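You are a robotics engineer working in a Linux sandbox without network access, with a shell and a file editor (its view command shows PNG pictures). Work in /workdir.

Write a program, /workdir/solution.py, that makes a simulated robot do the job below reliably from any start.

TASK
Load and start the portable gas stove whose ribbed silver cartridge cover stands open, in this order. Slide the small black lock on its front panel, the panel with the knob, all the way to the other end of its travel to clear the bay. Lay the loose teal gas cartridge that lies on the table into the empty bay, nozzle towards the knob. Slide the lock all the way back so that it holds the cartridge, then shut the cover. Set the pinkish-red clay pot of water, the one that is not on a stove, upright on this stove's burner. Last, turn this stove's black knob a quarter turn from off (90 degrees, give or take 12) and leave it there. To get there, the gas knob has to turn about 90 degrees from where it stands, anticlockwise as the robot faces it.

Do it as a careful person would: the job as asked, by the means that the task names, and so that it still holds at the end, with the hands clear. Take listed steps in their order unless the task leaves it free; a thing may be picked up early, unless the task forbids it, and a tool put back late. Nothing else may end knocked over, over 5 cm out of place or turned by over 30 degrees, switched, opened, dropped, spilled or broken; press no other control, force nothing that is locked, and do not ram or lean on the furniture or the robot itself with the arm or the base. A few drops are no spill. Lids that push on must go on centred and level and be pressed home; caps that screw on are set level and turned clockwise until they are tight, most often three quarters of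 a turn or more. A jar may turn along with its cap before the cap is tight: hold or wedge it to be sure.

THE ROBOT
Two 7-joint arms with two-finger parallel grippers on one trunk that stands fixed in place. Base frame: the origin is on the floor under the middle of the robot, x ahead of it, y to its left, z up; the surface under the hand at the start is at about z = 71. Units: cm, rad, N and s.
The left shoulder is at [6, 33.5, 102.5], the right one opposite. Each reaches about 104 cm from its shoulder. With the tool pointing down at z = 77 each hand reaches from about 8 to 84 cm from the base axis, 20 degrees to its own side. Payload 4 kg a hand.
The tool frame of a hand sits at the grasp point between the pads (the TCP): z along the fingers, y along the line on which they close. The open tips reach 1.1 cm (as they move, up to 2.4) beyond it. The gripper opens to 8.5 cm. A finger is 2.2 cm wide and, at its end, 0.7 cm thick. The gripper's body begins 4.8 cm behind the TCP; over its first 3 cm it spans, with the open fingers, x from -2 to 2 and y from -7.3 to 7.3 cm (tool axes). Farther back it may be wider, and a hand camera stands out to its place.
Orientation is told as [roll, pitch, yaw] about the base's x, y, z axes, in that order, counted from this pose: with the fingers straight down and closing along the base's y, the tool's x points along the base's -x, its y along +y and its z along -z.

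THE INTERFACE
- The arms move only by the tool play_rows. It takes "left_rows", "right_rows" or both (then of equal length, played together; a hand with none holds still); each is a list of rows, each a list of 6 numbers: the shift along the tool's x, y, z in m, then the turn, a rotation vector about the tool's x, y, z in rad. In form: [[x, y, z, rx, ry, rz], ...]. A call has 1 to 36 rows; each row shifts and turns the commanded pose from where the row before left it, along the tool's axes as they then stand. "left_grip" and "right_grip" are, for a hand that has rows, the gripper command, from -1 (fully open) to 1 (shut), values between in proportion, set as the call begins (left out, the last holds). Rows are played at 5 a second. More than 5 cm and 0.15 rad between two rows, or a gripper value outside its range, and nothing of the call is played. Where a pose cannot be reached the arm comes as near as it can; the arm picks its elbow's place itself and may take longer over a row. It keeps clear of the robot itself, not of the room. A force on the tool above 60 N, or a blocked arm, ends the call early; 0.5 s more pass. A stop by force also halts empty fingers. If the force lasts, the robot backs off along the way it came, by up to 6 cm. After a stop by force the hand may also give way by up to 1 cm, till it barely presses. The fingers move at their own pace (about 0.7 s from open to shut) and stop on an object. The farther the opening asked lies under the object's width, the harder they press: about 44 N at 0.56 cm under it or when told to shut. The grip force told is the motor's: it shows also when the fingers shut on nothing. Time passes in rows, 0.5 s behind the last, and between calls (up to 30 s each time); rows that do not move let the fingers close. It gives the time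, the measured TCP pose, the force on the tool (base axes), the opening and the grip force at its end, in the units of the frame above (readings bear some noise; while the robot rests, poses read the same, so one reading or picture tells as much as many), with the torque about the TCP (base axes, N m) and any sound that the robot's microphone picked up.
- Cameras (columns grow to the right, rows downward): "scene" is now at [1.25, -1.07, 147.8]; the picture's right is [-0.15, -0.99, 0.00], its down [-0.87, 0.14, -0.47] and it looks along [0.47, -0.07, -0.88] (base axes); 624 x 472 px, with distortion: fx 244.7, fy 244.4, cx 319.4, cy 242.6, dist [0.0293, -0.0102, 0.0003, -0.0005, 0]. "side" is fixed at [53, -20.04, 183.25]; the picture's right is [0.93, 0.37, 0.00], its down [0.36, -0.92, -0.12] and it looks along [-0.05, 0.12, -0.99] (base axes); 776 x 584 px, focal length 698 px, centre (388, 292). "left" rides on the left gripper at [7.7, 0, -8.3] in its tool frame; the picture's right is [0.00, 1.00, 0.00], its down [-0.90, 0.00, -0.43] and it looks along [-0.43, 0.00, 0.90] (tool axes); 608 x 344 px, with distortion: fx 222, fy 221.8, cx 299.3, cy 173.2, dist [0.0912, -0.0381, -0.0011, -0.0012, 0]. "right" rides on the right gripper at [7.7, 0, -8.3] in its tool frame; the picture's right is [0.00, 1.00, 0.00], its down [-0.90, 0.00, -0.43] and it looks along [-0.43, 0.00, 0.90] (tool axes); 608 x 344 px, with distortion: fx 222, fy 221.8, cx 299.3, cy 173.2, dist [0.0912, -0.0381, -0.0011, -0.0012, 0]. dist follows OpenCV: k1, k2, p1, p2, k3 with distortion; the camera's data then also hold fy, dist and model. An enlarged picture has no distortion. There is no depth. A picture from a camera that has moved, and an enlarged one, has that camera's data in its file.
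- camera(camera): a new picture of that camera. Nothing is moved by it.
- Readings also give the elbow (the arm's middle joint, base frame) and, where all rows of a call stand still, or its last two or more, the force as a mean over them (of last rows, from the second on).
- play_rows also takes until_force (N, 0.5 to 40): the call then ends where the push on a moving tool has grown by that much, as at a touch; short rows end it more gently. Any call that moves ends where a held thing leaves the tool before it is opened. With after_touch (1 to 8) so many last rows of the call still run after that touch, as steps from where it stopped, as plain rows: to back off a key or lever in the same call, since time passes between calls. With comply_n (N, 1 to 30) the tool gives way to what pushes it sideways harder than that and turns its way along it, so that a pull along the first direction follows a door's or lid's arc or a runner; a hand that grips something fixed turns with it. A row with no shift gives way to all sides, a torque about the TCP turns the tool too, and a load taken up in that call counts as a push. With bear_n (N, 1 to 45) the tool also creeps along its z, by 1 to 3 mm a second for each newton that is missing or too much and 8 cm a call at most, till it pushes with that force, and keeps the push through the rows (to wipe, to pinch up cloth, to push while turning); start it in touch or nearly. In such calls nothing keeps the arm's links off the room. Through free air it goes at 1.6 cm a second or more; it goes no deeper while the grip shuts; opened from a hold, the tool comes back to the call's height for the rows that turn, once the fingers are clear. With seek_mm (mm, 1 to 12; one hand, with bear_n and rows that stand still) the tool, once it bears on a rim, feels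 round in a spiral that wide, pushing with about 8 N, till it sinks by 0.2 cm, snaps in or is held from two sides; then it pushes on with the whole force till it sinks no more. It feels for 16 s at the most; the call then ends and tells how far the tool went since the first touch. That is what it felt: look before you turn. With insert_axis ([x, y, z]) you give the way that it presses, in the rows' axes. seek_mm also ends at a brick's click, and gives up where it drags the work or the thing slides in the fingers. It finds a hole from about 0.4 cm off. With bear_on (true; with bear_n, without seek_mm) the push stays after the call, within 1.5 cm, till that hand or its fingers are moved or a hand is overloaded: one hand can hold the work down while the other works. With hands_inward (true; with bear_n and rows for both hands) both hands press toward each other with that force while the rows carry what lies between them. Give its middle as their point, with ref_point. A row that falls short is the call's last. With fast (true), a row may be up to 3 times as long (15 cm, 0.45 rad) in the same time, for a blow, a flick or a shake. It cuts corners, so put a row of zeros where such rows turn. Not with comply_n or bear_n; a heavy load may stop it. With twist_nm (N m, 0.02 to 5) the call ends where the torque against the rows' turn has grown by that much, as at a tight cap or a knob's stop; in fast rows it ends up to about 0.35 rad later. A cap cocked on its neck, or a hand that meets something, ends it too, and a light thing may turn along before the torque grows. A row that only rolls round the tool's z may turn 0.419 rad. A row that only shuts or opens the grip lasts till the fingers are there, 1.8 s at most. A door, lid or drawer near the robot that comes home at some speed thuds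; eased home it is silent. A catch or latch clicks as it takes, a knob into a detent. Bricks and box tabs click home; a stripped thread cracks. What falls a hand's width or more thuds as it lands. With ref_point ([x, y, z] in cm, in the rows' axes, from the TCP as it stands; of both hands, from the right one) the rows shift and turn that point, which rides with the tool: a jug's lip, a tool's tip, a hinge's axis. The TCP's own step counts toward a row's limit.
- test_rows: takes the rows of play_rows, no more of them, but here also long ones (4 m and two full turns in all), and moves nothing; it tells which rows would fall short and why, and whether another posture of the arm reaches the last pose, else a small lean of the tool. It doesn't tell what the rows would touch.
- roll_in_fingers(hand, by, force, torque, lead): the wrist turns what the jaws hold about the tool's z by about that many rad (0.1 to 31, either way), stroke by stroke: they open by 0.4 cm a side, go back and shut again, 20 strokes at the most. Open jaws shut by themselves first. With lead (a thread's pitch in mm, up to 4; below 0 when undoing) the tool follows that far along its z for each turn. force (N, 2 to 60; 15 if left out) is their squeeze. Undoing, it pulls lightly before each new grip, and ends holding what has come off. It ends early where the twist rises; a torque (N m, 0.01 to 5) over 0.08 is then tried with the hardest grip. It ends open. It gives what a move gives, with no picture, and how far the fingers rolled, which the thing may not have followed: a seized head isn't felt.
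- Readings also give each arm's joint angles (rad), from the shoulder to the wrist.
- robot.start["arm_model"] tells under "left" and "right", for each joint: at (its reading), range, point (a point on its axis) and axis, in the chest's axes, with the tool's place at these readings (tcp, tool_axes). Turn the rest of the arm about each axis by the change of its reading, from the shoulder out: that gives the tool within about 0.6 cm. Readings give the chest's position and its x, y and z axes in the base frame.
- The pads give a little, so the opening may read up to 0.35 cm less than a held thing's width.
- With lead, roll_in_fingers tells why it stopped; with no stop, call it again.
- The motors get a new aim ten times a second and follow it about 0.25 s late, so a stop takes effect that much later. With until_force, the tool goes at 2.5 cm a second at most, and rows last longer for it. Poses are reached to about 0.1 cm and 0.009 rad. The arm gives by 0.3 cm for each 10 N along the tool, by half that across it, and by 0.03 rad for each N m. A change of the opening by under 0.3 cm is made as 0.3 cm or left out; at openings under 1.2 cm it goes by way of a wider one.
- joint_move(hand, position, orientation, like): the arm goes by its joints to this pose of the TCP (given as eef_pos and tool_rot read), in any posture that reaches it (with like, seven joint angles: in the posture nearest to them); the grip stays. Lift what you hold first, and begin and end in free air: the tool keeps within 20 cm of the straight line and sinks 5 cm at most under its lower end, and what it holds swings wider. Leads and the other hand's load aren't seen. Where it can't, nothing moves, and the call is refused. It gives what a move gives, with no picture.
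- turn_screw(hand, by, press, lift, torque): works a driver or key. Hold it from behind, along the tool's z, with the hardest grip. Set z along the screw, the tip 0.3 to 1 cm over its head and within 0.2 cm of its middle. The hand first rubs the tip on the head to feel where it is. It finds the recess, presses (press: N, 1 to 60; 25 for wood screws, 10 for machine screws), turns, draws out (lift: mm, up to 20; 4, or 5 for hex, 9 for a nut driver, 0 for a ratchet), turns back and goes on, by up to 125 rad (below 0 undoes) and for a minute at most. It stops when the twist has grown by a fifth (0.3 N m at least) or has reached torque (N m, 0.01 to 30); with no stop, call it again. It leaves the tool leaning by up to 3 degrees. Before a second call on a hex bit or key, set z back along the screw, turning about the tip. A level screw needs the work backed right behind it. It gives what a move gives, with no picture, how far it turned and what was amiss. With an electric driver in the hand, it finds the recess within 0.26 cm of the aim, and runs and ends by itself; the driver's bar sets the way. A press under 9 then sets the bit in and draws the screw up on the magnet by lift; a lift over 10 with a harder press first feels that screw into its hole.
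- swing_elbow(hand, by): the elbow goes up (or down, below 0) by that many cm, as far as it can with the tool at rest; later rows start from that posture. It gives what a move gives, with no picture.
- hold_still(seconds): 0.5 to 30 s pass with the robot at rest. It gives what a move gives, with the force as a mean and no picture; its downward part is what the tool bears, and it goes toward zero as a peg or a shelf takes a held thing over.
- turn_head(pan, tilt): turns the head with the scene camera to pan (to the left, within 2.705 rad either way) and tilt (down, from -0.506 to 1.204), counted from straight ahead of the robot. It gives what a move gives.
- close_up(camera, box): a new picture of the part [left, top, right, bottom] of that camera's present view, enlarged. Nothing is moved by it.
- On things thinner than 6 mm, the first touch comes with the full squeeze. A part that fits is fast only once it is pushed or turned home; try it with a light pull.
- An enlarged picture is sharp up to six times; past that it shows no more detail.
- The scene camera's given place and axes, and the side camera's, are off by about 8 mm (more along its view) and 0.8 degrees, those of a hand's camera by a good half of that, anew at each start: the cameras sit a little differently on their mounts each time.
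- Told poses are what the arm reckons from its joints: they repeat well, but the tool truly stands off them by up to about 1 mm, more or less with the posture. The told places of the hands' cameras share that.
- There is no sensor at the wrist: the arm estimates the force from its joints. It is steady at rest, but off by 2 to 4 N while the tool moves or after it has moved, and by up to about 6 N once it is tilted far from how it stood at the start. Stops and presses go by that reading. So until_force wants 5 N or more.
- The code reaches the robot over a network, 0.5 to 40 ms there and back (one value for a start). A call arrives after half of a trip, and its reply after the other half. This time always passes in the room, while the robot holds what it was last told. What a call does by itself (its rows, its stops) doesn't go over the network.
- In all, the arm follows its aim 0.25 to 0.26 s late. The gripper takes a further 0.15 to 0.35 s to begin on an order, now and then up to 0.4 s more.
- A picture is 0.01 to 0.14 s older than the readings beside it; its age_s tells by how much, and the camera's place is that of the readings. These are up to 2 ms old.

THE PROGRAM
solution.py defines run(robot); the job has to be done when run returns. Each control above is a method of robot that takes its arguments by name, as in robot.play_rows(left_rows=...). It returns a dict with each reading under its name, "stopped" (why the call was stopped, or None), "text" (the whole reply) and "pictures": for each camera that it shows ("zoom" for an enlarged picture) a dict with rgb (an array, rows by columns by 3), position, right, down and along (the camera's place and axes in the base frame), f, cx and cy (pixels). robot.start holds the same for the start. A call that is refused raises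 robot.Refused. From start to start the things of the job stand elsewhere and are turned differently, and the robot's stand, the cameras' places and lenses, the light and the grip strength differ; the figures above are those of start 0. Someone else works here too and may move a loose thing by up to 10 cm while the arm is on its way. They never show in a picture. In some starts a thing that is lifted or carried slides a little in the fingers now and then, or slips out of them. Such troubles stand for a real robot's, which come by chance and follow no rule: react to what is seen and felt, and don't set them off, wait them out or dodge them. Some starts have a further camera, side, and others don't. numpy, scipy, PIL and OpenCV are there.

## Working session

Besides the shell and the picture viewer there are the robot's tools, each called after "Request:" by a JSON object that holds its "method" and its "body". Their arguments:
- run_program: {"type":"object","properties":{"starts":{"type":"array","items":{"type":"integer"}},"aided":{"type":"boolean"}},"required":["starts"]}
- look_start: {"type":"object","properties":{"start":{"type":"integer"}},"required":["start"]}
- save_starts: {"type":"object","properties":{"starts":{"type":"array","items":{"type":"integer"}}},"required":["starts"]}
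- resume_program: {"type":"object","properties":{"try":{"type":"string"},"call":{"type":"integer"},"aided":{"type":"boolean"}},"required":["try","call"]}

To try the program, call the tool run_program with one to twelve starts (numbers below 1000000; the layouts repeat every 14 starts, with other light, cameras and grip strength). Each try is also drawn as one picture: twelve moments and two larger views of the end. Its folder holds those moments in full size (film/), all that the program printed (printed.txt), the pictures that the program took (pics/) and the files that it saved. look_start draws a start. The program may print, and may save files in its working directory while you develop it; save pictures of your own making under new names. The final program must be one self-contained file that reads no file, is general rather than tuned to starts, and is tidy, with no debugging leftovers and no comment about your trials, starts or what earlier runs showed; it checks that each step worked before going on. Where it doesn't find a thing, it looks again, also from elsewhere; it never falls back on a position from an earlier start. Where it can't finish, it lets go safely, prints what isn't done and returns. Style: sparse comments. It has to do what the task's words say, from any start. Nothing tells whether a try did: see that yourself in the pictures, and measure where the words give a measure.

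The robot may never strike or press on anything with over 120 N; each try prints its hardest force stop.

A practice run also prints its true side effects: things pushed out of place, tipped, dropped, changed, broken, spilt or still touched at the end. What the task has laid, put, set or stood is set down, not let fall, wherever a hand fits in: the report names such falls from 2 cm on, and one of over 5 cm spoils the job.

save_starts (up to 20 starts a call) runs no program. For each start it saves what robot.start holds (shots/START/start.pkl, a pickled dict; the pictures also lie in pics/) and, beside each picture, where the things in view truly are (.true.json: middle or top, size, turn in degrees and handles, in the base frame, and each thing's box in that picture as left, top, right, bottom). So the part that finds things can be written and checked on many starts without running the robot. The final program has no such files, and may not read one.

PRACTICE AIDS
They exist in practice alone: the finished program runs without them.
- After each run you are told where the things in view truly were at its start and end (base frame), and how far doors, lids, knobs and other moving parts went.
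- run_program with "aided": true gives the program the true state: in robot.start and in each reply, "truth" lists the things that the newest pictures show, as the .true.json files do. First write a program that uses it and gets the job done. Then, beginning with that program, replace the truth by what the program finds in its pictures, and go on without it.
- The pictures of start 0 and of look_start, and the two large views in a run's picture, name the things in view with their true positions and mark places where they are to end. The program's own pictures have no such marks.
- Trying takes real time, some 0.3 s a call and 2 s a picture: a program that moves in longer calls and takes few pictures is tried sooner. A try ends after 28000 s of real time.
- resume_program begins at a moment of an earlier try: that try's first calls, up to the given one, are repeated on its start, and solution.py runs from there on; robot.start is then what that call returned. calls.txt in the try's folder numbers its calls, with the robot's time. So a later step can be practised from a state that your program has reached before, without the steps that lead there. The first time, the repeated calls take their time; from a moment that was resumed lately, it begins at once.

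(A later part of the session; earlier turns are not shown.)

Request:
{"method": "run_program", "body": {"starts": [601,602,603,604,605,606,607,608,609,610,611,612], "aided": false}}

```text
start 601: the program ran to its end; ended at 247 s after 156 calls; force stops 0; side effects: none; picture: runs/067_start601/film.png
truly, at the start (base frame, cm): cartridge lock middle [48.9, 6.1, 78.2], slid to 4.2 (shut 0.0, open 4.2); gas cartridge middle [57.8, -17.0, 74.2], turned -90.0 degrees; first stove cartridge bay top [56.1, 4.2, 72.9], turned -86.0 degrees; cartridge cover middle [56.8, -4.2, 77.3], turned to 100.0 degrees (shut 0.0, open 100.0); clay pot middle [84.8, -17.1, 74.5], turned 8.0 degrees; first stove burner top [53.7, 21.2, 80.9], turned -86.0 degrees; gas knob middle [41.0, 2.9, 76.1], turned to 0.0 degrees (shut 0.0, open 100.0); wind guard middle [53.7, 21.2, 80.9], turned -86.0 degrees; gas stove middle [54.0, 16.4, 76.0], turned -86.0 degrees; folded hand towel middle [51.1, 43.1, 72.2], its own corners [[41.7, 48.3, 71.3], [41.6, 47.5, 71.9], [40.7, 46.6, 72.4], [42.3, 48.3, 73.0]], 27% lying open
truly, at the end (base frame, cm): cartridge lock middle [48.9, 6.1, 78.2], slid to 4.2 (shut 0.0, open 4.2); gas cartridge middle [56.8, 3.8, 76.2], turned -86.0 degrees; first stove cartridge bay top [56.1, 4.2, 72.9], turned -86.0 degrees; cartridge cover middle [56.2, 2.7, 78.9], turned to -0.0 degrees (shut 0.0, open 100.0); clay pot middle [54.2, 21.1, 84.4], turned -26.0 degrees; first stove burner top [53.7, 21.2, 80.9], turned -86.0 degrees; gas knob middle [41.0, 2.9, 76.1], turned to 89.0 degrees (shut 0.0, open 100.0); wooden pestle middle [53.1, 67.2, 85.1], turned -100.0 degrees; folded hand towel middle [51.1, 43.1, 72.2], its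 own corners [[41.7, 48.3, 71.3], [41.6, 47.5, 71.9], [40.7, 46.6, 72.4], [42.3, 48.3, 73.0]], 27% lying open; wind guard middle [53.7, 21.2, 80.9], turned -86.0 degrees; wooden mortar middle [51.7, 70.4, 79.4], turned -50.0 degrees
truly, parts that move: cartridge lock slides from 0 (shut) to 42 (open) mm: 42 at the start, -0 to 42 on the way, 42 at the end; cartridge cover turns from 0 (shut) to 100 (open) degrees: 100 at the start, -0 to 100 on the way, -0 at the end; gas knob turns from 0 (shut) to 100 (open) degrees: 0 at the start, 0 to 89 on the way, 89 at the end
Done.

start 602: the program ran to its end; ended at 249 s after 155 calls; force stops 0; side effects: none; picture: runs/067_start602/film.png
truly, at the start (base frame, cm): cartridge lock middle [43.9, 6.1, 78.2], slid to 4.2 (shut 0.0, open 4.2); gas cartridge middle [52.8, -17.0, 74.2], turned -90.0 degrees; first stove cartridge bay top [51.1, 4.2, 72.9], turned -86.0 degrees; cartridge cover middle [51.8, -4.2, 77.3], turned to 100.0 degrees (shut 0.0, open 100.0); clay pot middle [81.6, -16.5, 74.5], turned -175.0 degrees; first stove burner top [48.7, 21.2, 80.9], turned -86.0 degrees; gas knob middle [36.0, 2.9, 76.1], turned to 0.0 degrees (shut 0.0, open 100.0); wind guard middle [48.7, 21.2, 80.9], turned -86.0 degrees; gas stove middle [49.0, 16.4, 76.0], turned -86.0 degrees; folded hand towel middle [46.1, 43.1, 72.2], its own corners [[36.7, 48.3, 71.3], [36.6, 47.5, 71.9], [35.7, 46.6, 72.4], [37.3, 48.3, 73.0]], 27% lying open
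truly, at the end (base frame, cm): cartridge lock middle [43.9, 6.1, 78.2], slid to 4.2 (shut 0.0, open 4.2); gas cartridge middle [51.4, 3.8, 76.2], turned -85.0 degrees; first stove cartridge bay top [51.1, 4.2, 72.9], turned -85.0 degrees; cartridge cover middle [51.2, 2.7, 78.9], turned to -0.0 degrees (shut 0.0, open 100.0); clay pot middle [48.5, 21.6, 84.4], turned 150.0 degrees; first stove burner top [48.7, 21.2, 80.9], turned -85.0 degrees; gas knob middle [36.0, 2.9, 76.1], turned to 89.1 degrees (shut 0.0, open 100.0); wooden pestle middle [48.1, 67.2, 85.1], turned -100.0 degrees; folded hand towel middle [46.1, 43.1, 72.2], its own corners [[36.7, 48.3, 71.3], [36.6, 47.5, 71.9], [35.7, 46.6, 72.4], [37.3, 48.3, 73.0]], 27% lying open; wind guard middle [48.7, 21.2, 80.9], turned -85.0 degrees; wooden mortar middle [46.7, 70.4, 79.4], turned -50.0 degrees
truly, parts that move: cartridge lock slides from 0 (shut) to 42 (open) mm: 42 at the start, -0 to 42 on the way, 42 at the end; cartridge cover turns from 0 (shut) to 100 (open) degrees: 100 at the start, -0 to 100 on the way, -0 at the end; gas knob turns from 0 (shut) to 100 (open) degrees: 0 at the start, 0 to 89.2 on the way, 89.1 at the end
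Done.

start 603: the program ran to its end; ended at 255 s after 155 calls; force stops 0; side effects: none; picture: runs/067_start603/film.png
truly, at the start (base frame, cm): cartridge lock middle [38.9, 11.1, 78.2], slid to 4.2 (shut 0.0, open 4.2); gas cartridge middle [47.8, -12.0, 74.2], turned -90.0 degrees; first stove cartridge bay top [46.1, 9.2, 72.9], turned -86.0 degrees; cartridge cover middle [46.8, 0.8, 77.3], turned to 100.0 degrees (shut 0.0, open 100.0); clay pot middle [84.1, -15.3, 74.5], turned 48.0 degrees; first stove burner top [43.7, 26.2, 80.9], turned -86.0 degrees; gas knob middle [31.0, 7.9, 76.1], turned to 0.0 degrees (shut 0.0, open 100.0); wind guard middle [43.7, 26.2, 80.9], turned -86.0 degrees; gas stove middle [44.0, 21.4, 76.0], turned -86.0 degrees; folded hand towel middle [41.1, 48.1, 72.2], its own corners [[31.7, 53.3, 71.3], [31.6, 52.5, 71.9], [30.7, 51.6, 72.4], [32.3, 53.3, 73.0]], 27% lying open
truly, at the end (base frame, cm): cartridge lock middle [38.9, 11.1, 78.2], slid to 4.2 (shut 0.0, open 4.2); gas cartridge middle [46.3, 9.7, 76.1], turned -86.0 degrees; first stove cartridge bay top [46.1, 9.2, 72.9], turned -86.0 degrees; cartridge cover middle [46.2, 7.7, 78.9], turned to -0.0 degrees (shut 0.0, open 100.0); clay pot middle [44.5, 25.8, 84.4], turned 0.0 degrees; first stove burner top [43.7, 26.2, 80.9], turned -86.0 degrees; gas knob middle [31.0, 7.9, 76.1], turned to 90.1 degrees (shut 0.0, open 100.0); wind guard middle [43.7, 26.2, 80.9], turned -86.0 degrees; wooden pestle middle [43.1, 72.2, 85.1], turned -100.0 degrees; folded hand towel middle [41.1, 48.1, 72.2], its own corners [[31.7, 53.3, 71.3], [31.6, 52.5, 71.9], [30.7, 51.6, 72.4], [32.3, 53.3, 73.0]], 27% lying open; gas stove middle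 [44.0, 21.4, 76.0], turned -86.0 degrees
truly, parts that move: cartridge lock slides from 0 (shut) to 42 (open) mm: 42 at the start, -0 to 42 on the way, 42 at the end; cartridge cover turns from 0 (shut) to 100 (open) degrees: 100 at the start, -0 to 100 on the way, -0 at the end; gas knob turns from 0 (shut) to 100 (open) degrees: 0 at the start, 0 to 90.1 on the way, 90.1 at the end
Done.

start 604: the program ran to its end; ended at 253 s after 155 calls; force stops 0; side effects: none; picture: runs/067_start604/film.png
truly, at the start (base frame, cm): cartridge lock middle [38.9, 6.1, 78.2], slid to 4.2 (shut 0.0, open 4.2); gas cartridge middle [47.8, -17.0, 74.2], turned -90.0 degrees; first stove cartridge bay top [46.1, 4.2, 72.9], turned -86.0 degrees; cartridge cover middle [46.8, -4.2, 77.3], turned to 100.0 degrees (shut 0.0, open 100.0); clay pot middle [82.1, -16.6, 74.5], turned -143.0 degrees; first stove burner top [43.7, 21.2, 80.9], turned -86.0 degrees; gas knob middle [31.0, 2.9, 76.1], turned to 0.0 degrees (shut 0.0, open 100.0); wind guard middle [43.7, 21.2, 80.9], turned -86.0 degrees; gas stove middle [44.0, 16.4, 76.0], turned -86.0 degrees; folded hand towel middle [41.1, 43.1, 72.2], its own corners [[31.7, 48.3, 71.3], [31.6, 47.5, 71.9], [30.7, 46.6, 72.4], [32.3, 48.3, 73.0]], 27% lying open
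truly, at the end (base frame, cm): cartridge lock middle [38.9, 6.1, 78.2], slid to 4.2 (shut 0.0, open 4.2); gas cartridge middle [46.4, 4.3, 76.2], turned -86.0 degrees; first stove cartridge bay top [46.1, 4.2, 72.9], turned -86.0 degrees; cartridge cover middle [46.2, 2.7, 78.9], turned to -0.0 degrees (shut 0.0, open 100.0); clay pot middle [44.5, 20.9, 84.4], turned -179.0 degrees; first stove burner top [43.7, 21.2, 80.9], turned -86.0 degrees; gas knob middle [31.0, 2.9, 76.1], turned to 91.0 degrees (shut 0.0, open 100.0); wooden pestle middle [43.1, 67.2, 85.1], turned -100.0 degrees; folded hand towel middle [41.1, 43.1, 72.2], its own corners [[31.7, 48.3, 71.3], [31.6, 47.5, 71.9], [30.7, 46.6, 72.4], [32.3, 48.3, 73.0]], 27% lying open; wind guard middle [43.7, 21.2, 80.9], turned -86.0 degrees; wooden mortar middle [41.7, 70.4, 79.4], turned -50.0 degrees
truly, parts that move: cartridge lock slides from 0 (shut) to 42 (open) mm: 42 at the start, -0 to 42 on the way, 42 at the end; cartridge cover turns from 0 (shut) to 100 (open) degrees: 100 at the start, -0 to 100 on the way, -0 at the end; gas knob turns from 0 (shut) to 100 (open) degrees: 0 at the start, 0 to 91 on the way, 91 at the end
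Done.

start 605: the program ran to its end; ended at 253 s after 154 calls; force stops 0; side effects: none; picture: runs/067_start605/film.png
truly, at the start (base frame, cm): cartridge lock middle [38.9, 11.1, 78.2], slid to 4.2 (shut 0.0, open 4.2); gas cartridge middle [47.8, -12.0, 74.2], turned -90.0 degrees; first stove cartridge bay top [46.1, 9.2, 72.9], turned -86.0 degrees; cartridge cover middle [46.8, 0.8, 77.3], turned to 100.0 degrees (shut 0.0, open 100.0); clay pot middle [80.1, -14.2, 74.5], turned -83.0 degrees; first stove burner top [43.7, 26.2, 80.9], turned -86.0 degrees; gas knob middle [31.0, 7.9, 76.1], turned to 0.0 degrees (shut 0.0, open 100.0); wind guard middle [43.7, 26.2, 80.9], turned -86.0 degrees; gas stove middle [44.0, 21.4, 76.0], turned -86.0 degrees; folded hand towel middle [41.1, 48.1, 72.2], its own corners [[31.7, 53.3, 71.3], [31.6, 52.5, 71.9], [30.7, 51.6, 72.4], [32.3, 53.3, 73.0]], 27% lying open
truly, at the end (base frame, cm): cartridge lock middle [38.9, 11.1, 78.2], slid to 4.2 (shut 0.0, open 4.2); gas cartridge middle [46.5, 9.6, 76.2], turned -85.0 degrees; first stove cartridge bay top [46.1, 9.2, 72.9], turned -86.0 degrees; cartridge cover middle [46.2, 7.7, 78.9], turned to -0.0 degrees (shut 0.0, open 100.0); clay pot middle [43.4, 26.4, 84.4], turned -155.0 degrees; first stove burner top [43.7, 26.2, 80.9], turned -86.0 degrees; gas knob middle [31.0, 7.9, 76.1], turned to 91.6 degrees (shut 0.0, open 100.0); wind guard middle [43.7, 26.2, 80.9], turned -86.0 degrees; wooden pestle middle [43.1, 72.2, 85.1], turned -100.0 degrees; folded hand towel middle [41.1, 48.1, 72.2], its own corners [[31.7, 53.3, 71.3], [31.6, 52.5, 71.9], [30.7, 51.6, 72.4], [32.3, 53.3, 73.0]], 27% lying open; gas stove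 middle [44.0, 21.4, 76.0], turned -86.0 degrees
truly, parts that move: cartridge lock slides from 0 (shut) to 42 (open) mm: 42 at the start, -0 to 42 on the way, 42 at the end; cartridge cover turns from 0 (shut) to 100 (open) degrees: 100 at the start, -0 to 100 on the way, -0 at the end; gas knob turns from 0 (shut) to 100 (open) degrees: 0 at the start, 0 to 91.6 on the way, 91.6 at the end
Done.

start 606: the program ran to its end; ended at 263 s after 159 calls; force stops 0; side effects: none; picture: runs/067_start606/film.png
truly, at the start (base frame, cm): cartridge lock middle [43.9, 6.1, 78.2], slid to 4.2 (shut 0.0, open 4.2); gas cartridge middle [52.8, -17.0, 74.2], turned -90.0 degrees; first stove cartridge bay top [51.1, 4.2, 72.9], turned -86.0 degrees; cartridge cover middle [51.8, -4.2, 77.3], turned to 100.0 degrees (shut 0.0, open 100.0); clay pot middle [90.9, -0.3, 74.5], turned -78.0 degrees; first stove burner top [48.7, 21.2, 80.9], turned -86.0 degrees; gas knob middle [36.0, 2.9, 76.1], turned to 0.0 degrees (shut 0.0, open 100.0); wind guard middle [48.7, 21.2, 80.9], turned -86.0 degrees; gas stove middle [49.0, 16.4, 76.0], turned -86.0 degrees; folded hand towel middle [46.1, 43.1, 72.2], its own corners [[36.7, 48.3, 71.3], [36.6, 47.5, 71.9], [35.7, 46.6, 72.4], [37.3, 48.3, 73.0]], 27% lying open
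truly, at the end (base frame, cm): cartridge lock middle [43.9, 6.0, 78.2], slid to 4.2 (shut 0.0, open 4.2); gas cartridge middle [51.2, 4.5, 76.2], turned -85.0 degrees; first stove cartridge bay top [51.2, 4.2, 72.9], turned -85.0 degrees; cartridge cover middle [51.2, 2.7, 78.9], turned to -0.0 degrees (shut 0.0, open 100.0); clay pot middle [48.6, 21.2, 84.4], turned -55.0 degrees; first stove burner top [48.7, 21.1, 80.9], turned -85.0 degrees; gas knob middle [36.0, 2.8, 76.1], turned to 91.7 degrees (shut 0.0, open 100.0); wooden pestle middle [48.1, 67.2, 85.1], turned -100.0 degrees; folded hand towel middle [46.1, 43.1, 72.2], its own corners [[36.7, 48.3, 71.3], [36.6, 47.5, 71.9], [35.7, 46.6, 72.4], [37.3, 48.3, 73.0]], 27% lying open; wind guard middle [48.7, 21.1, 80.9], turned -85.0 degrees; wooden mortar middle [46.7, 70.4, 79.4], turned -50.0 degrees
truly, parts that move: cartridge lock slides from 0 (shut) to 42 (open) mm: 42 at the start, -0 to 42 on the way, 42 at the end; cartridge cover turns from 0 (shut) to 100 (open) degrees: 100 at the start, -0 to 100 on the way, -0 at the end; gas knob turns from 0 (shut) to 100 (open) degrees: 0 at the start, 0 to 91.8 on the way, 91.7 at the end
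Done.

start 607: the program ran to its end; ended at 265 s after 160 calls; force stops 0; side effects: none; picture: runs/067_start607/film.png
truly, at the start (base frame, cm): cartridge lock middle [43.9, 1.1, 78.2], slid to 4.2 (shut 0.0, open 4.2); gas cartridge middle [52.9, -22.0, 74.2], turned -90.0 degrees; first stove cartridge bay top [51.1, -0.8, 72.9], turned -85.0 degrees; cartridge cover middle [51.8, -9.2, 77.3], turned to 100.0 degrees (shut 0.0, open 100.0); clay pot middle [89.8, -7.0, 74.5], turned -174.0 degrees; first stove burner top [48.7, 16.2, 80.9], turned -85.0 degrees; gas knob middle [36.0, -2.1, 76.1], turned to 0.0 degrees (shut 0.0, open 100.0); wind guard middle [48.7, 16.2, 80.9], turned -85.0 degrees; gas stove middle [49.0, 11.4, 76.0], turned -85.0 degrees; folded hand towel middle [46.1, 38.1, 72.2], its own corners [[36.7, 43.3, 71.3], [36.6, 42.5, 71.9], [35.7, 41.6, 72.4], [37.3, 43.4, 73.0]], 27% lying open
truly, at the end (base frame, cm): cartridge lock middle [43.9, 1.1, 78.2], slid to 4.2 (shut 0.0, open 4.2); gas cartridge middle [51.1, -0.4, 76.2], turned -86.0 degrees; first stove cartridge bay top [51.1, -0.8, 72.9], turned -86.0 degrees; cartridge cover middle [51.2, -2.2, 78.9], turned to -0.0 degrees (shut 0.0, open 100.0); clay pot middle [49.1, 16.8, 84.4], turned 156.0 degrees; first stove burner top [48.7, 16.2, 80.9], turned -86.0 degrees; gas knob middle [36.0, -2.1, 76.1], turned to 90.9 degrees (shut 0.0, open 100.0); wooden pestle middle [48.1, 62.2, 85.1], turned -100.0 degrees; wooden mortar middle [46.7, 65.4, 79.4], turned -50.0 degrees; folded hand towel middle [46.1, 38.1, 72.2], its own corners [[36.7, 43.3, 71.3], [36.6, 42.5, 71.9], [35.7, 41.6, 72.4], [37.3, 43.4, 73.0]], 27% lying open; chopping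 board middle [48.1, 62.5, 72.9], turned -90.0 degrees; wind guard middle [48.7, 16.2, 80.9], turned -86.0 degrees
truly, parts that move: cartridge lock slides from 0 (shut) to 42 (open) mm: 42 at the start, -0 to 42 on the way, 42 at the end; cartridge cover turns from 0 (shut) to 100 (open) degrees: 100 at the start, -0 to 100 on the way, -0 at the end; gas knob turns from 0 (shut) to 100 (open) degrees: 0 at the start, 0 to 90.9 on the way, 90.9 at the end
Done.

start 608: the program ran to its end; ended at 259 s after 155 calls; force stops 0; side effects: none; picture: runs/067_start608/film.png
truly, at the start (base frame, cm): cartridge lock middle [43.9, 11.1, 78.2], slid to 4.2 (shut 0.0, open 4.2); gas cartridge middle [52.8, -12.0, 74.2], turned -90.0 degrees; first stove cartridge bay top [51.1, 9.2, 72.9], turned -86.0 degrees; cartridge cover middle [51.8, 0.8, 77.3], turned to 100.0 degrees (shut 0.0, open 100.0); clay pot middle [88.4, -17.5, 74.5], turned -151.0 degrees; first stove burner top [48.7, 26.2, 80.9], turned -86.0 degrees; gas knob middle [36.0, 7.9, 76.1], turned to 0.0 degrees (shut 0.0, open 100.0); wind guard middle [48.7, 26.2, 80.9], turned -86.0 degrees; gas stove middle [49.0, 21.4, 76.0], turned -86.0 degrees; folded hand towel middle [46.1, 48.1, 72.2], its own corners [[36.7, 53.3, 71.3], [36.6, 52.5, 71.9], [35.7, 51.6, 72.4], [37.3, 53.3, 73.0]], 27% lying open
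truly, at the end (base frame, cm): cartridge lock middle [43.8, 11.0, 78.2], slid to 4.2 (shut 0.0, open 4.2); gas cartridge middle [50.9, 8.8, 76.1], turned -86.0 degrees; first stove cartridge bay top [51.1, 9.2, 72.9], turned -86.0 degrees; cartridge cover middle [51.2, 7.7, 78.9], turned to -0.0 degrees (shut 0.0, open 100.0); clay pot middle [48.0, 26.6, 84.4], turned 178.0 degrees; first stove burner top [48.7, 26.2, 80.9], turned -86.0 degrees; gas knob middle [35.9, 7.9, 76.1], turned to 90.8 degrees (shut 0.0, open 100.0); wind guard middle [48.7, 26.2, 80.9], turned -86.0 degrees; wooden pestle middle [48.1, 72.2, 85.1], turned -100.0 degrees; folded hand towel middle [46.1, 48.1, 72.2], its own corners [[36.7, 53.3, 71.3], [36.6, 52.5, 71.9], [35.7, 51.6, 72.4], [37.3, 53.3, 73.0]], 27% lying open; gas stove middle [49.0, 21.4, 76.0], turned -86.0 degrees
truly, parts that move: cartridge lock slides from 0 (shut) to 42 (open) mm: 42 at the start, -0 to 42 on the way, 42 at the end; cartridge cover turns from 0 (shut) to 100 (open) degrees: 100 at the start, -0 to 100 on the way, -0 at the end; gas knob turns from 0 (shut) to 100 (open) degrees: 0 at the start, 0 to 90.8 on the way, 90.8 at the end
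Done.

start 609: the program ran to its end; ended at 257 s after 155 calls; force stops 0; side effects: none; picture: runs/067_start609/film.png
truly, at the start (base frame, cm): cartridge lock middle [43.9, 6.1, 78.2], slid to 4.2 (shut 0.0, open 4.2); gas cartridge middle [52.9, -17.0, 74.2], turned -90.0 degrees; first stove cartridge bay top [51.1, 4.2, 72.9], turned -85.0 degrees; cartridge cover middle [51.8, -4.2, 77.3], turned to 100.0 degrees (shut 0.0, open 100.0); clay pot middle [91.0, -22.9, 74.5], turned -132.0 degrees; first stove burner top [48.7, 21.2, 80.9], turned -85.0 degrees; gas knob middle [36.0, 2.9, 76.1], turned to 0.0 degrees (shut 0.0, open 100.0); wind guard middle [48.7, 21.2, 80.9], turned -85.0 degrees; gas stove middle [49.0, 16.4, 76.0], turned -85.0 degrees; folded hand towel middle [46.1, 43.1, 72.2], its own corners [[36.7, 48.3, 71.3], [36.6, 47.5, 71.9], [35.7, 46.6, 72.4], [37.3, 48.4, 73.0]], 27% lying open
truly, at the end (base frame, cm): cartridge lock middle [43.9, 6.1, 78.2], slid to 4.2 (shut 0.0, open 4.2); gas cartridge middle [51.3, 4.7, 76.2], turned -86.0 degrees; first stove cartridge bay top [51.1, 4.2, 72.9], turned -86.0 degrees; cartridge cover middle [51.2, 2.8, 78.9], turned to -0.0 degrees (shut 0.0, open 100.0); clay pot middle [49.5, 21.0, 84.4], turned -176.0 degrees; first stove burner top [48.7, 21.2, 80.9], turned -86.0 degrees; gas knob middle [36.0, 2.9, 76.1], turned to 89.9 degrees (shut 0.0, open 100.0); wooden pestle middle [48.1, 67.2, 85.1], turned -100.0 degrees; folded hand towel middle [46.1, 43.1, 72.2], its own corners [[36.7, 48.3, 71.3], [36.6, 47.5, 71.9], [35.7, 46.6, 72.4], [37.3, 48.4, 73.0]], 27% lying open; wind guard middle [48.7, 21.2, 80.9], turned -86.0 degrees; wooden mortar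 middle [46.7, 70.4, 79.4], turned -50.0 degrees
truly, parts that move: cartridge lock slides from 0 (shut) to 42 (open) mm: 42 at the start, -0 to 42 on the way, 42 at the end; cartridge cover turns from 0 (shut) to 100 (open) degrees: 100 at the start, -0 to 100 on the way, -0 at the end; gas knob turns from 0 (shut) to 100 (open) degrees: 0 at the start, 0 to 90.2 on the way, 89.9 at the end
Done.

start 610: the program ran to its end; ended at 244 s after 155 calls; force stops 0; side effects: none; picture: runs/067_start610/film.png
truly, at the start (base frame, cm): cartridge lock middle [38.9, 1.1, 78.2], slid to 4.2 (shut 0.0, open 4.2); gas cartridge middle [47.8, -22.0, 74.2], turned -90.0 degrees; first stove cartridge bay top [46.1, -0.8, 72.9], turned -86.0 degrees; cartridge cover middle [46.8, -9.2, 77.3], turned to 100.0 degrees (shut 0.0, open 100.0); clay pot middle [78.1, -24.0, 74.5], turned 178.0 degrees; first stove burner top [43.7, 16.2, 80.9], turned -86.0 degrees; gas knob middle [31.0, -2.1, 76.1], turned to 0.0 degrees (shut 0.0, open 100.0); wind guard middle [43.7, 16.2, 80.9], turned -86.0 degrees; gas stove middle [44.0, 11.4, 76.0], turned -86.0 degrees; folded hand towel middle [41.1, 38.1, 72.2], its own corners [[31.7, 43.3, 71.3], [31.6, 42.5, 71.9], [30.7, 41.6, 72.4], [32.3, 43.3, 73.0]], 27% lying open
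truly, at the end (base frame, cm): cartridge lock middle [38.9, 1.1, 78.2], slid to 4.2 (shut 0.0, open 4.2); gas cartridge middle [46.4, -0.4, 76.2], turned -85.0 degrees; first stove cartridge bay top [46.1, -0.8, 72.9], turned -86.0 degrees; cartridge cover middle [46.2, -2.3, 78.9], turned to -0.0 degrees (shut 0.0, open 100.0); clay pot middle [44.1, 16.7, 84.4], turned 129.0 degrees; first stove burner top [43.7, 16.2, 80.9], turned -86.0 degrees; gas knob middle [31.0, -2.1, 76.1], turned to 90.2 degrees (shut 0.0, open 100.0); wooden pestle middle [43.1, 62.2, 85.1], turned -100.0 degrees; wooden mortar middle [41.7, 65.4, 79.4], turned -50.0 degrees; folded hand towel middle [41.1, 38.1, 72.2], its own corners [[31.7, 43.3, 71.3], [31.6, 42.5, 71.9], [30.7, 41.6, 72.4], [32.3, 43.3, 73.0]], 27% lying open; chopping board middle [43.1, 62.5, 72.9], turned -90.0 degrees; wind guard middle [43.7, 16.2, 80.9], turned -86.0 degrees; non-slip mat middle [42.8, 61.3, 71.2], turned -90.0 degrees
truly, parts that move: cartridge lock slides from 0 (shut) to 42 (open) mm: 42 at the start, -0 to 42 on the way, 42 at the end; cartridge cover turns from 0 (shut) to 100 (open) degrees: 100 at the start, -0 to 100 on the way, -0 at the end; gas knob turns from 0 (shut) to 100 (open) degrees: 0 at the start, 0 to 90.6 on the way, 90.2 at the end
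Done.

start 611: the program ran to its end; ended at 259 s after 156 calls; force stops 0; side effects: none; picture: runs/067_start611/film.png
truly, at the start (base frame, cm): cartridge lock middle [43.9, 6.1, 78.2], slid to 4.2 (shut 0.0, open 4.2); gas cartridge middle [52.8, -17.0, 74.2], turned -90.0 degrees; first stove cartridge bay top [51.1, 4.2, 72.9], turned -86.0 degrees; cartridge cover middle [51.8, -4.2, 77.3], turned to 100.0 degrees (shut 0.0, open 100.0); clay pot middle [92.1, -8.9, 74.5], turned -1.0 degrees; first stove burner top [48.7, 21.2, 80.9], turned -86.0 degrees; gas knob middle [36.0, 2.9, 76.1], turned to 0.0 degrees (shut 0.0, open 100.0); wind guard middle [48.7, 21.2, 80.9], turned -86.0 degrees; gas stove middle [49.0, 16.4, 76.0], turned -86.0 degrees; folded hand towel middle [46.1, 43.1, 72.2], its own corners [[36.7, 48.3, 71.3], [36.6, 47.5, 71.9], [35.7, 46.6, 72.4], [37.3, 48.3, 73.0]], 27% lying open
truly, at the end (base frame, cm): cartridge lock middle [43.9, 6.0, 78.2], slid to 4.2 (shut 0.0, open 4.2); gas cartridge middle [51.1, 4.6, 76.2], turned -85.0 degrees; first stove cartridge bay top [51.2, 4.2, 72.9], turned -85.0 degrees; cartridge cover middle [51.2, 2.7, 78.9], turned to -0.0 degrees (shut 0.0, open 100.0); clay pot middle [47.8, 21.8, 84.4], turned -26.0 degrees; first stove burner top [48.7, 21.1, 80.9], turned -85.0 degrees; gas knob middle [36.0, 2.9, 76.1], turned to 88.2 degrees (shut 0.0, open 100.0); wooden pestle middle [48.1, 67.2, 85.1], turned -100.0 degrees; folded hand towel middle [46.1, 43.1, 72.2], its own corners [[36.7, 48.3, 71.3], [36.6, 47.5, 71.9], [35.7, 46.6, 72.4], [37.3, 48.3, 73.0]], 27% lying open; wind guard middle [48.7, 21.2, 80.9], turned -85.0 degrees; wooden mortar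 middle [46.7, 70.4, 79.4], turned -50.0 degrees
truly, parts that move: cartridge lock slides from 0 (shut) to 42 (open) mm: 42 at the start, -0 to 42 on the way, 42 at the end; cartridge cover turns from 0 (shut) to 100 (open) degrees: 100 at the start, -0 to 100 on the way, -0 at the end; gas knob turns from 0 (shut) to 100 (open) degrees: 0 at the start, 0 to 88.2 on the way, 88.2 at the end
Done.

start 612: the program ran to its end; ended at 256 s after 156 calls; force stops 0; side effects: none; picture: runs/067_start612/film.png
truly, at the start (base frame, cm): cartridge lock middle [48.9, 6.1, 78.2], slid to 4.2 (shut 0.0, open 4.2); gas cartridge middle [57.8, -17.0, 74.2], turned -90.0 degrees; first stove cartridge bay top [56.1, 4.2, 72.9], turned -86.0 degrees; cartridge cover middle [56.8, -4.2, 77.3], turned to 100.0 degrees (shut 0.0, open 100.0); clay pot middle [89.2, -23.4, 74.5], turned 44.0 degrees; first stove burner top [53.7, 21.2, 80.9], turned -86.0 degrees; gas knob middle [41.0, 2.9, 76.1], turned to 0.0 degrees (shut 0.0, open 100.0); wind guard middle [53.7, 21.2, 80.9], turned -86.0 degrees; gas stove middle [54.0, 16.4, 76.0], turned -86.0 degrees; folded hand towel middle [51.1, 43.1, 72.2], its own corners [[41.7, 48.3, 71.3], [41.6, 47.5, 71.9], [40.7, 46.6, 72.4], [42.3, 48.3, 73.0]], 27% lying open
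truly, at the end (base frame, cm): cartridge lock middle [48.9, 6.1, 78.2], slid to 4.2 (shut 0.0, open 4.2); gas cartridge middle [56.4, 4.6, 76.2], turned -86.0 degrees; first stove cartridge bay top [56.1, 4.2, 72.9], turned -86.0 degrees; cartridge cover middle [56.2, 2.7, 78.9], turned to -0.0 degrees (shut 0.0, open 100.0); clay pot middle [53.8, 21.3, 84.4], turned 0.0 degrees; first stove burner top [53.7, 21.2, 80.9], turned -86.0 degrees; gas knob middle [41.0, 2.9, 76.1], turned to 89.5 degrees (shut 0.0, open 100.0); wooden pestle middle [53.1, 67.2, 85.1], turned -100.0 degrees; folded hand towel middle [51.1, 43.1, 72.2], its own corners [[41.7, 48.3, 71.3], [41.6, 47.5, 71.9], [40.7, 46.6, 72.4], [42.3, 48.3, 73.0]], 27% lying open; wind guard middle [53.7, 21.2, 80.9], turned -86.0 degrees; wooden mortar middle [51.7, 70.4, 79.4], turned -50.0 degrees
truly, parts that move: cartridge lock slides from 0 (shut) to 42 (open) mm: 42 at the start, -0 to 42 on the way, 42 at the end; cartridge cover turns from 0 (shut) to 100 (open) degrees: 100 at the start, -0 to 100 on the way, -0 at the end; gas knob turns from 0 (shut) to 100 (open) degrees: 0 at the start, 0 to 89.5 on the way, 89.5 at the end
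Done.
```

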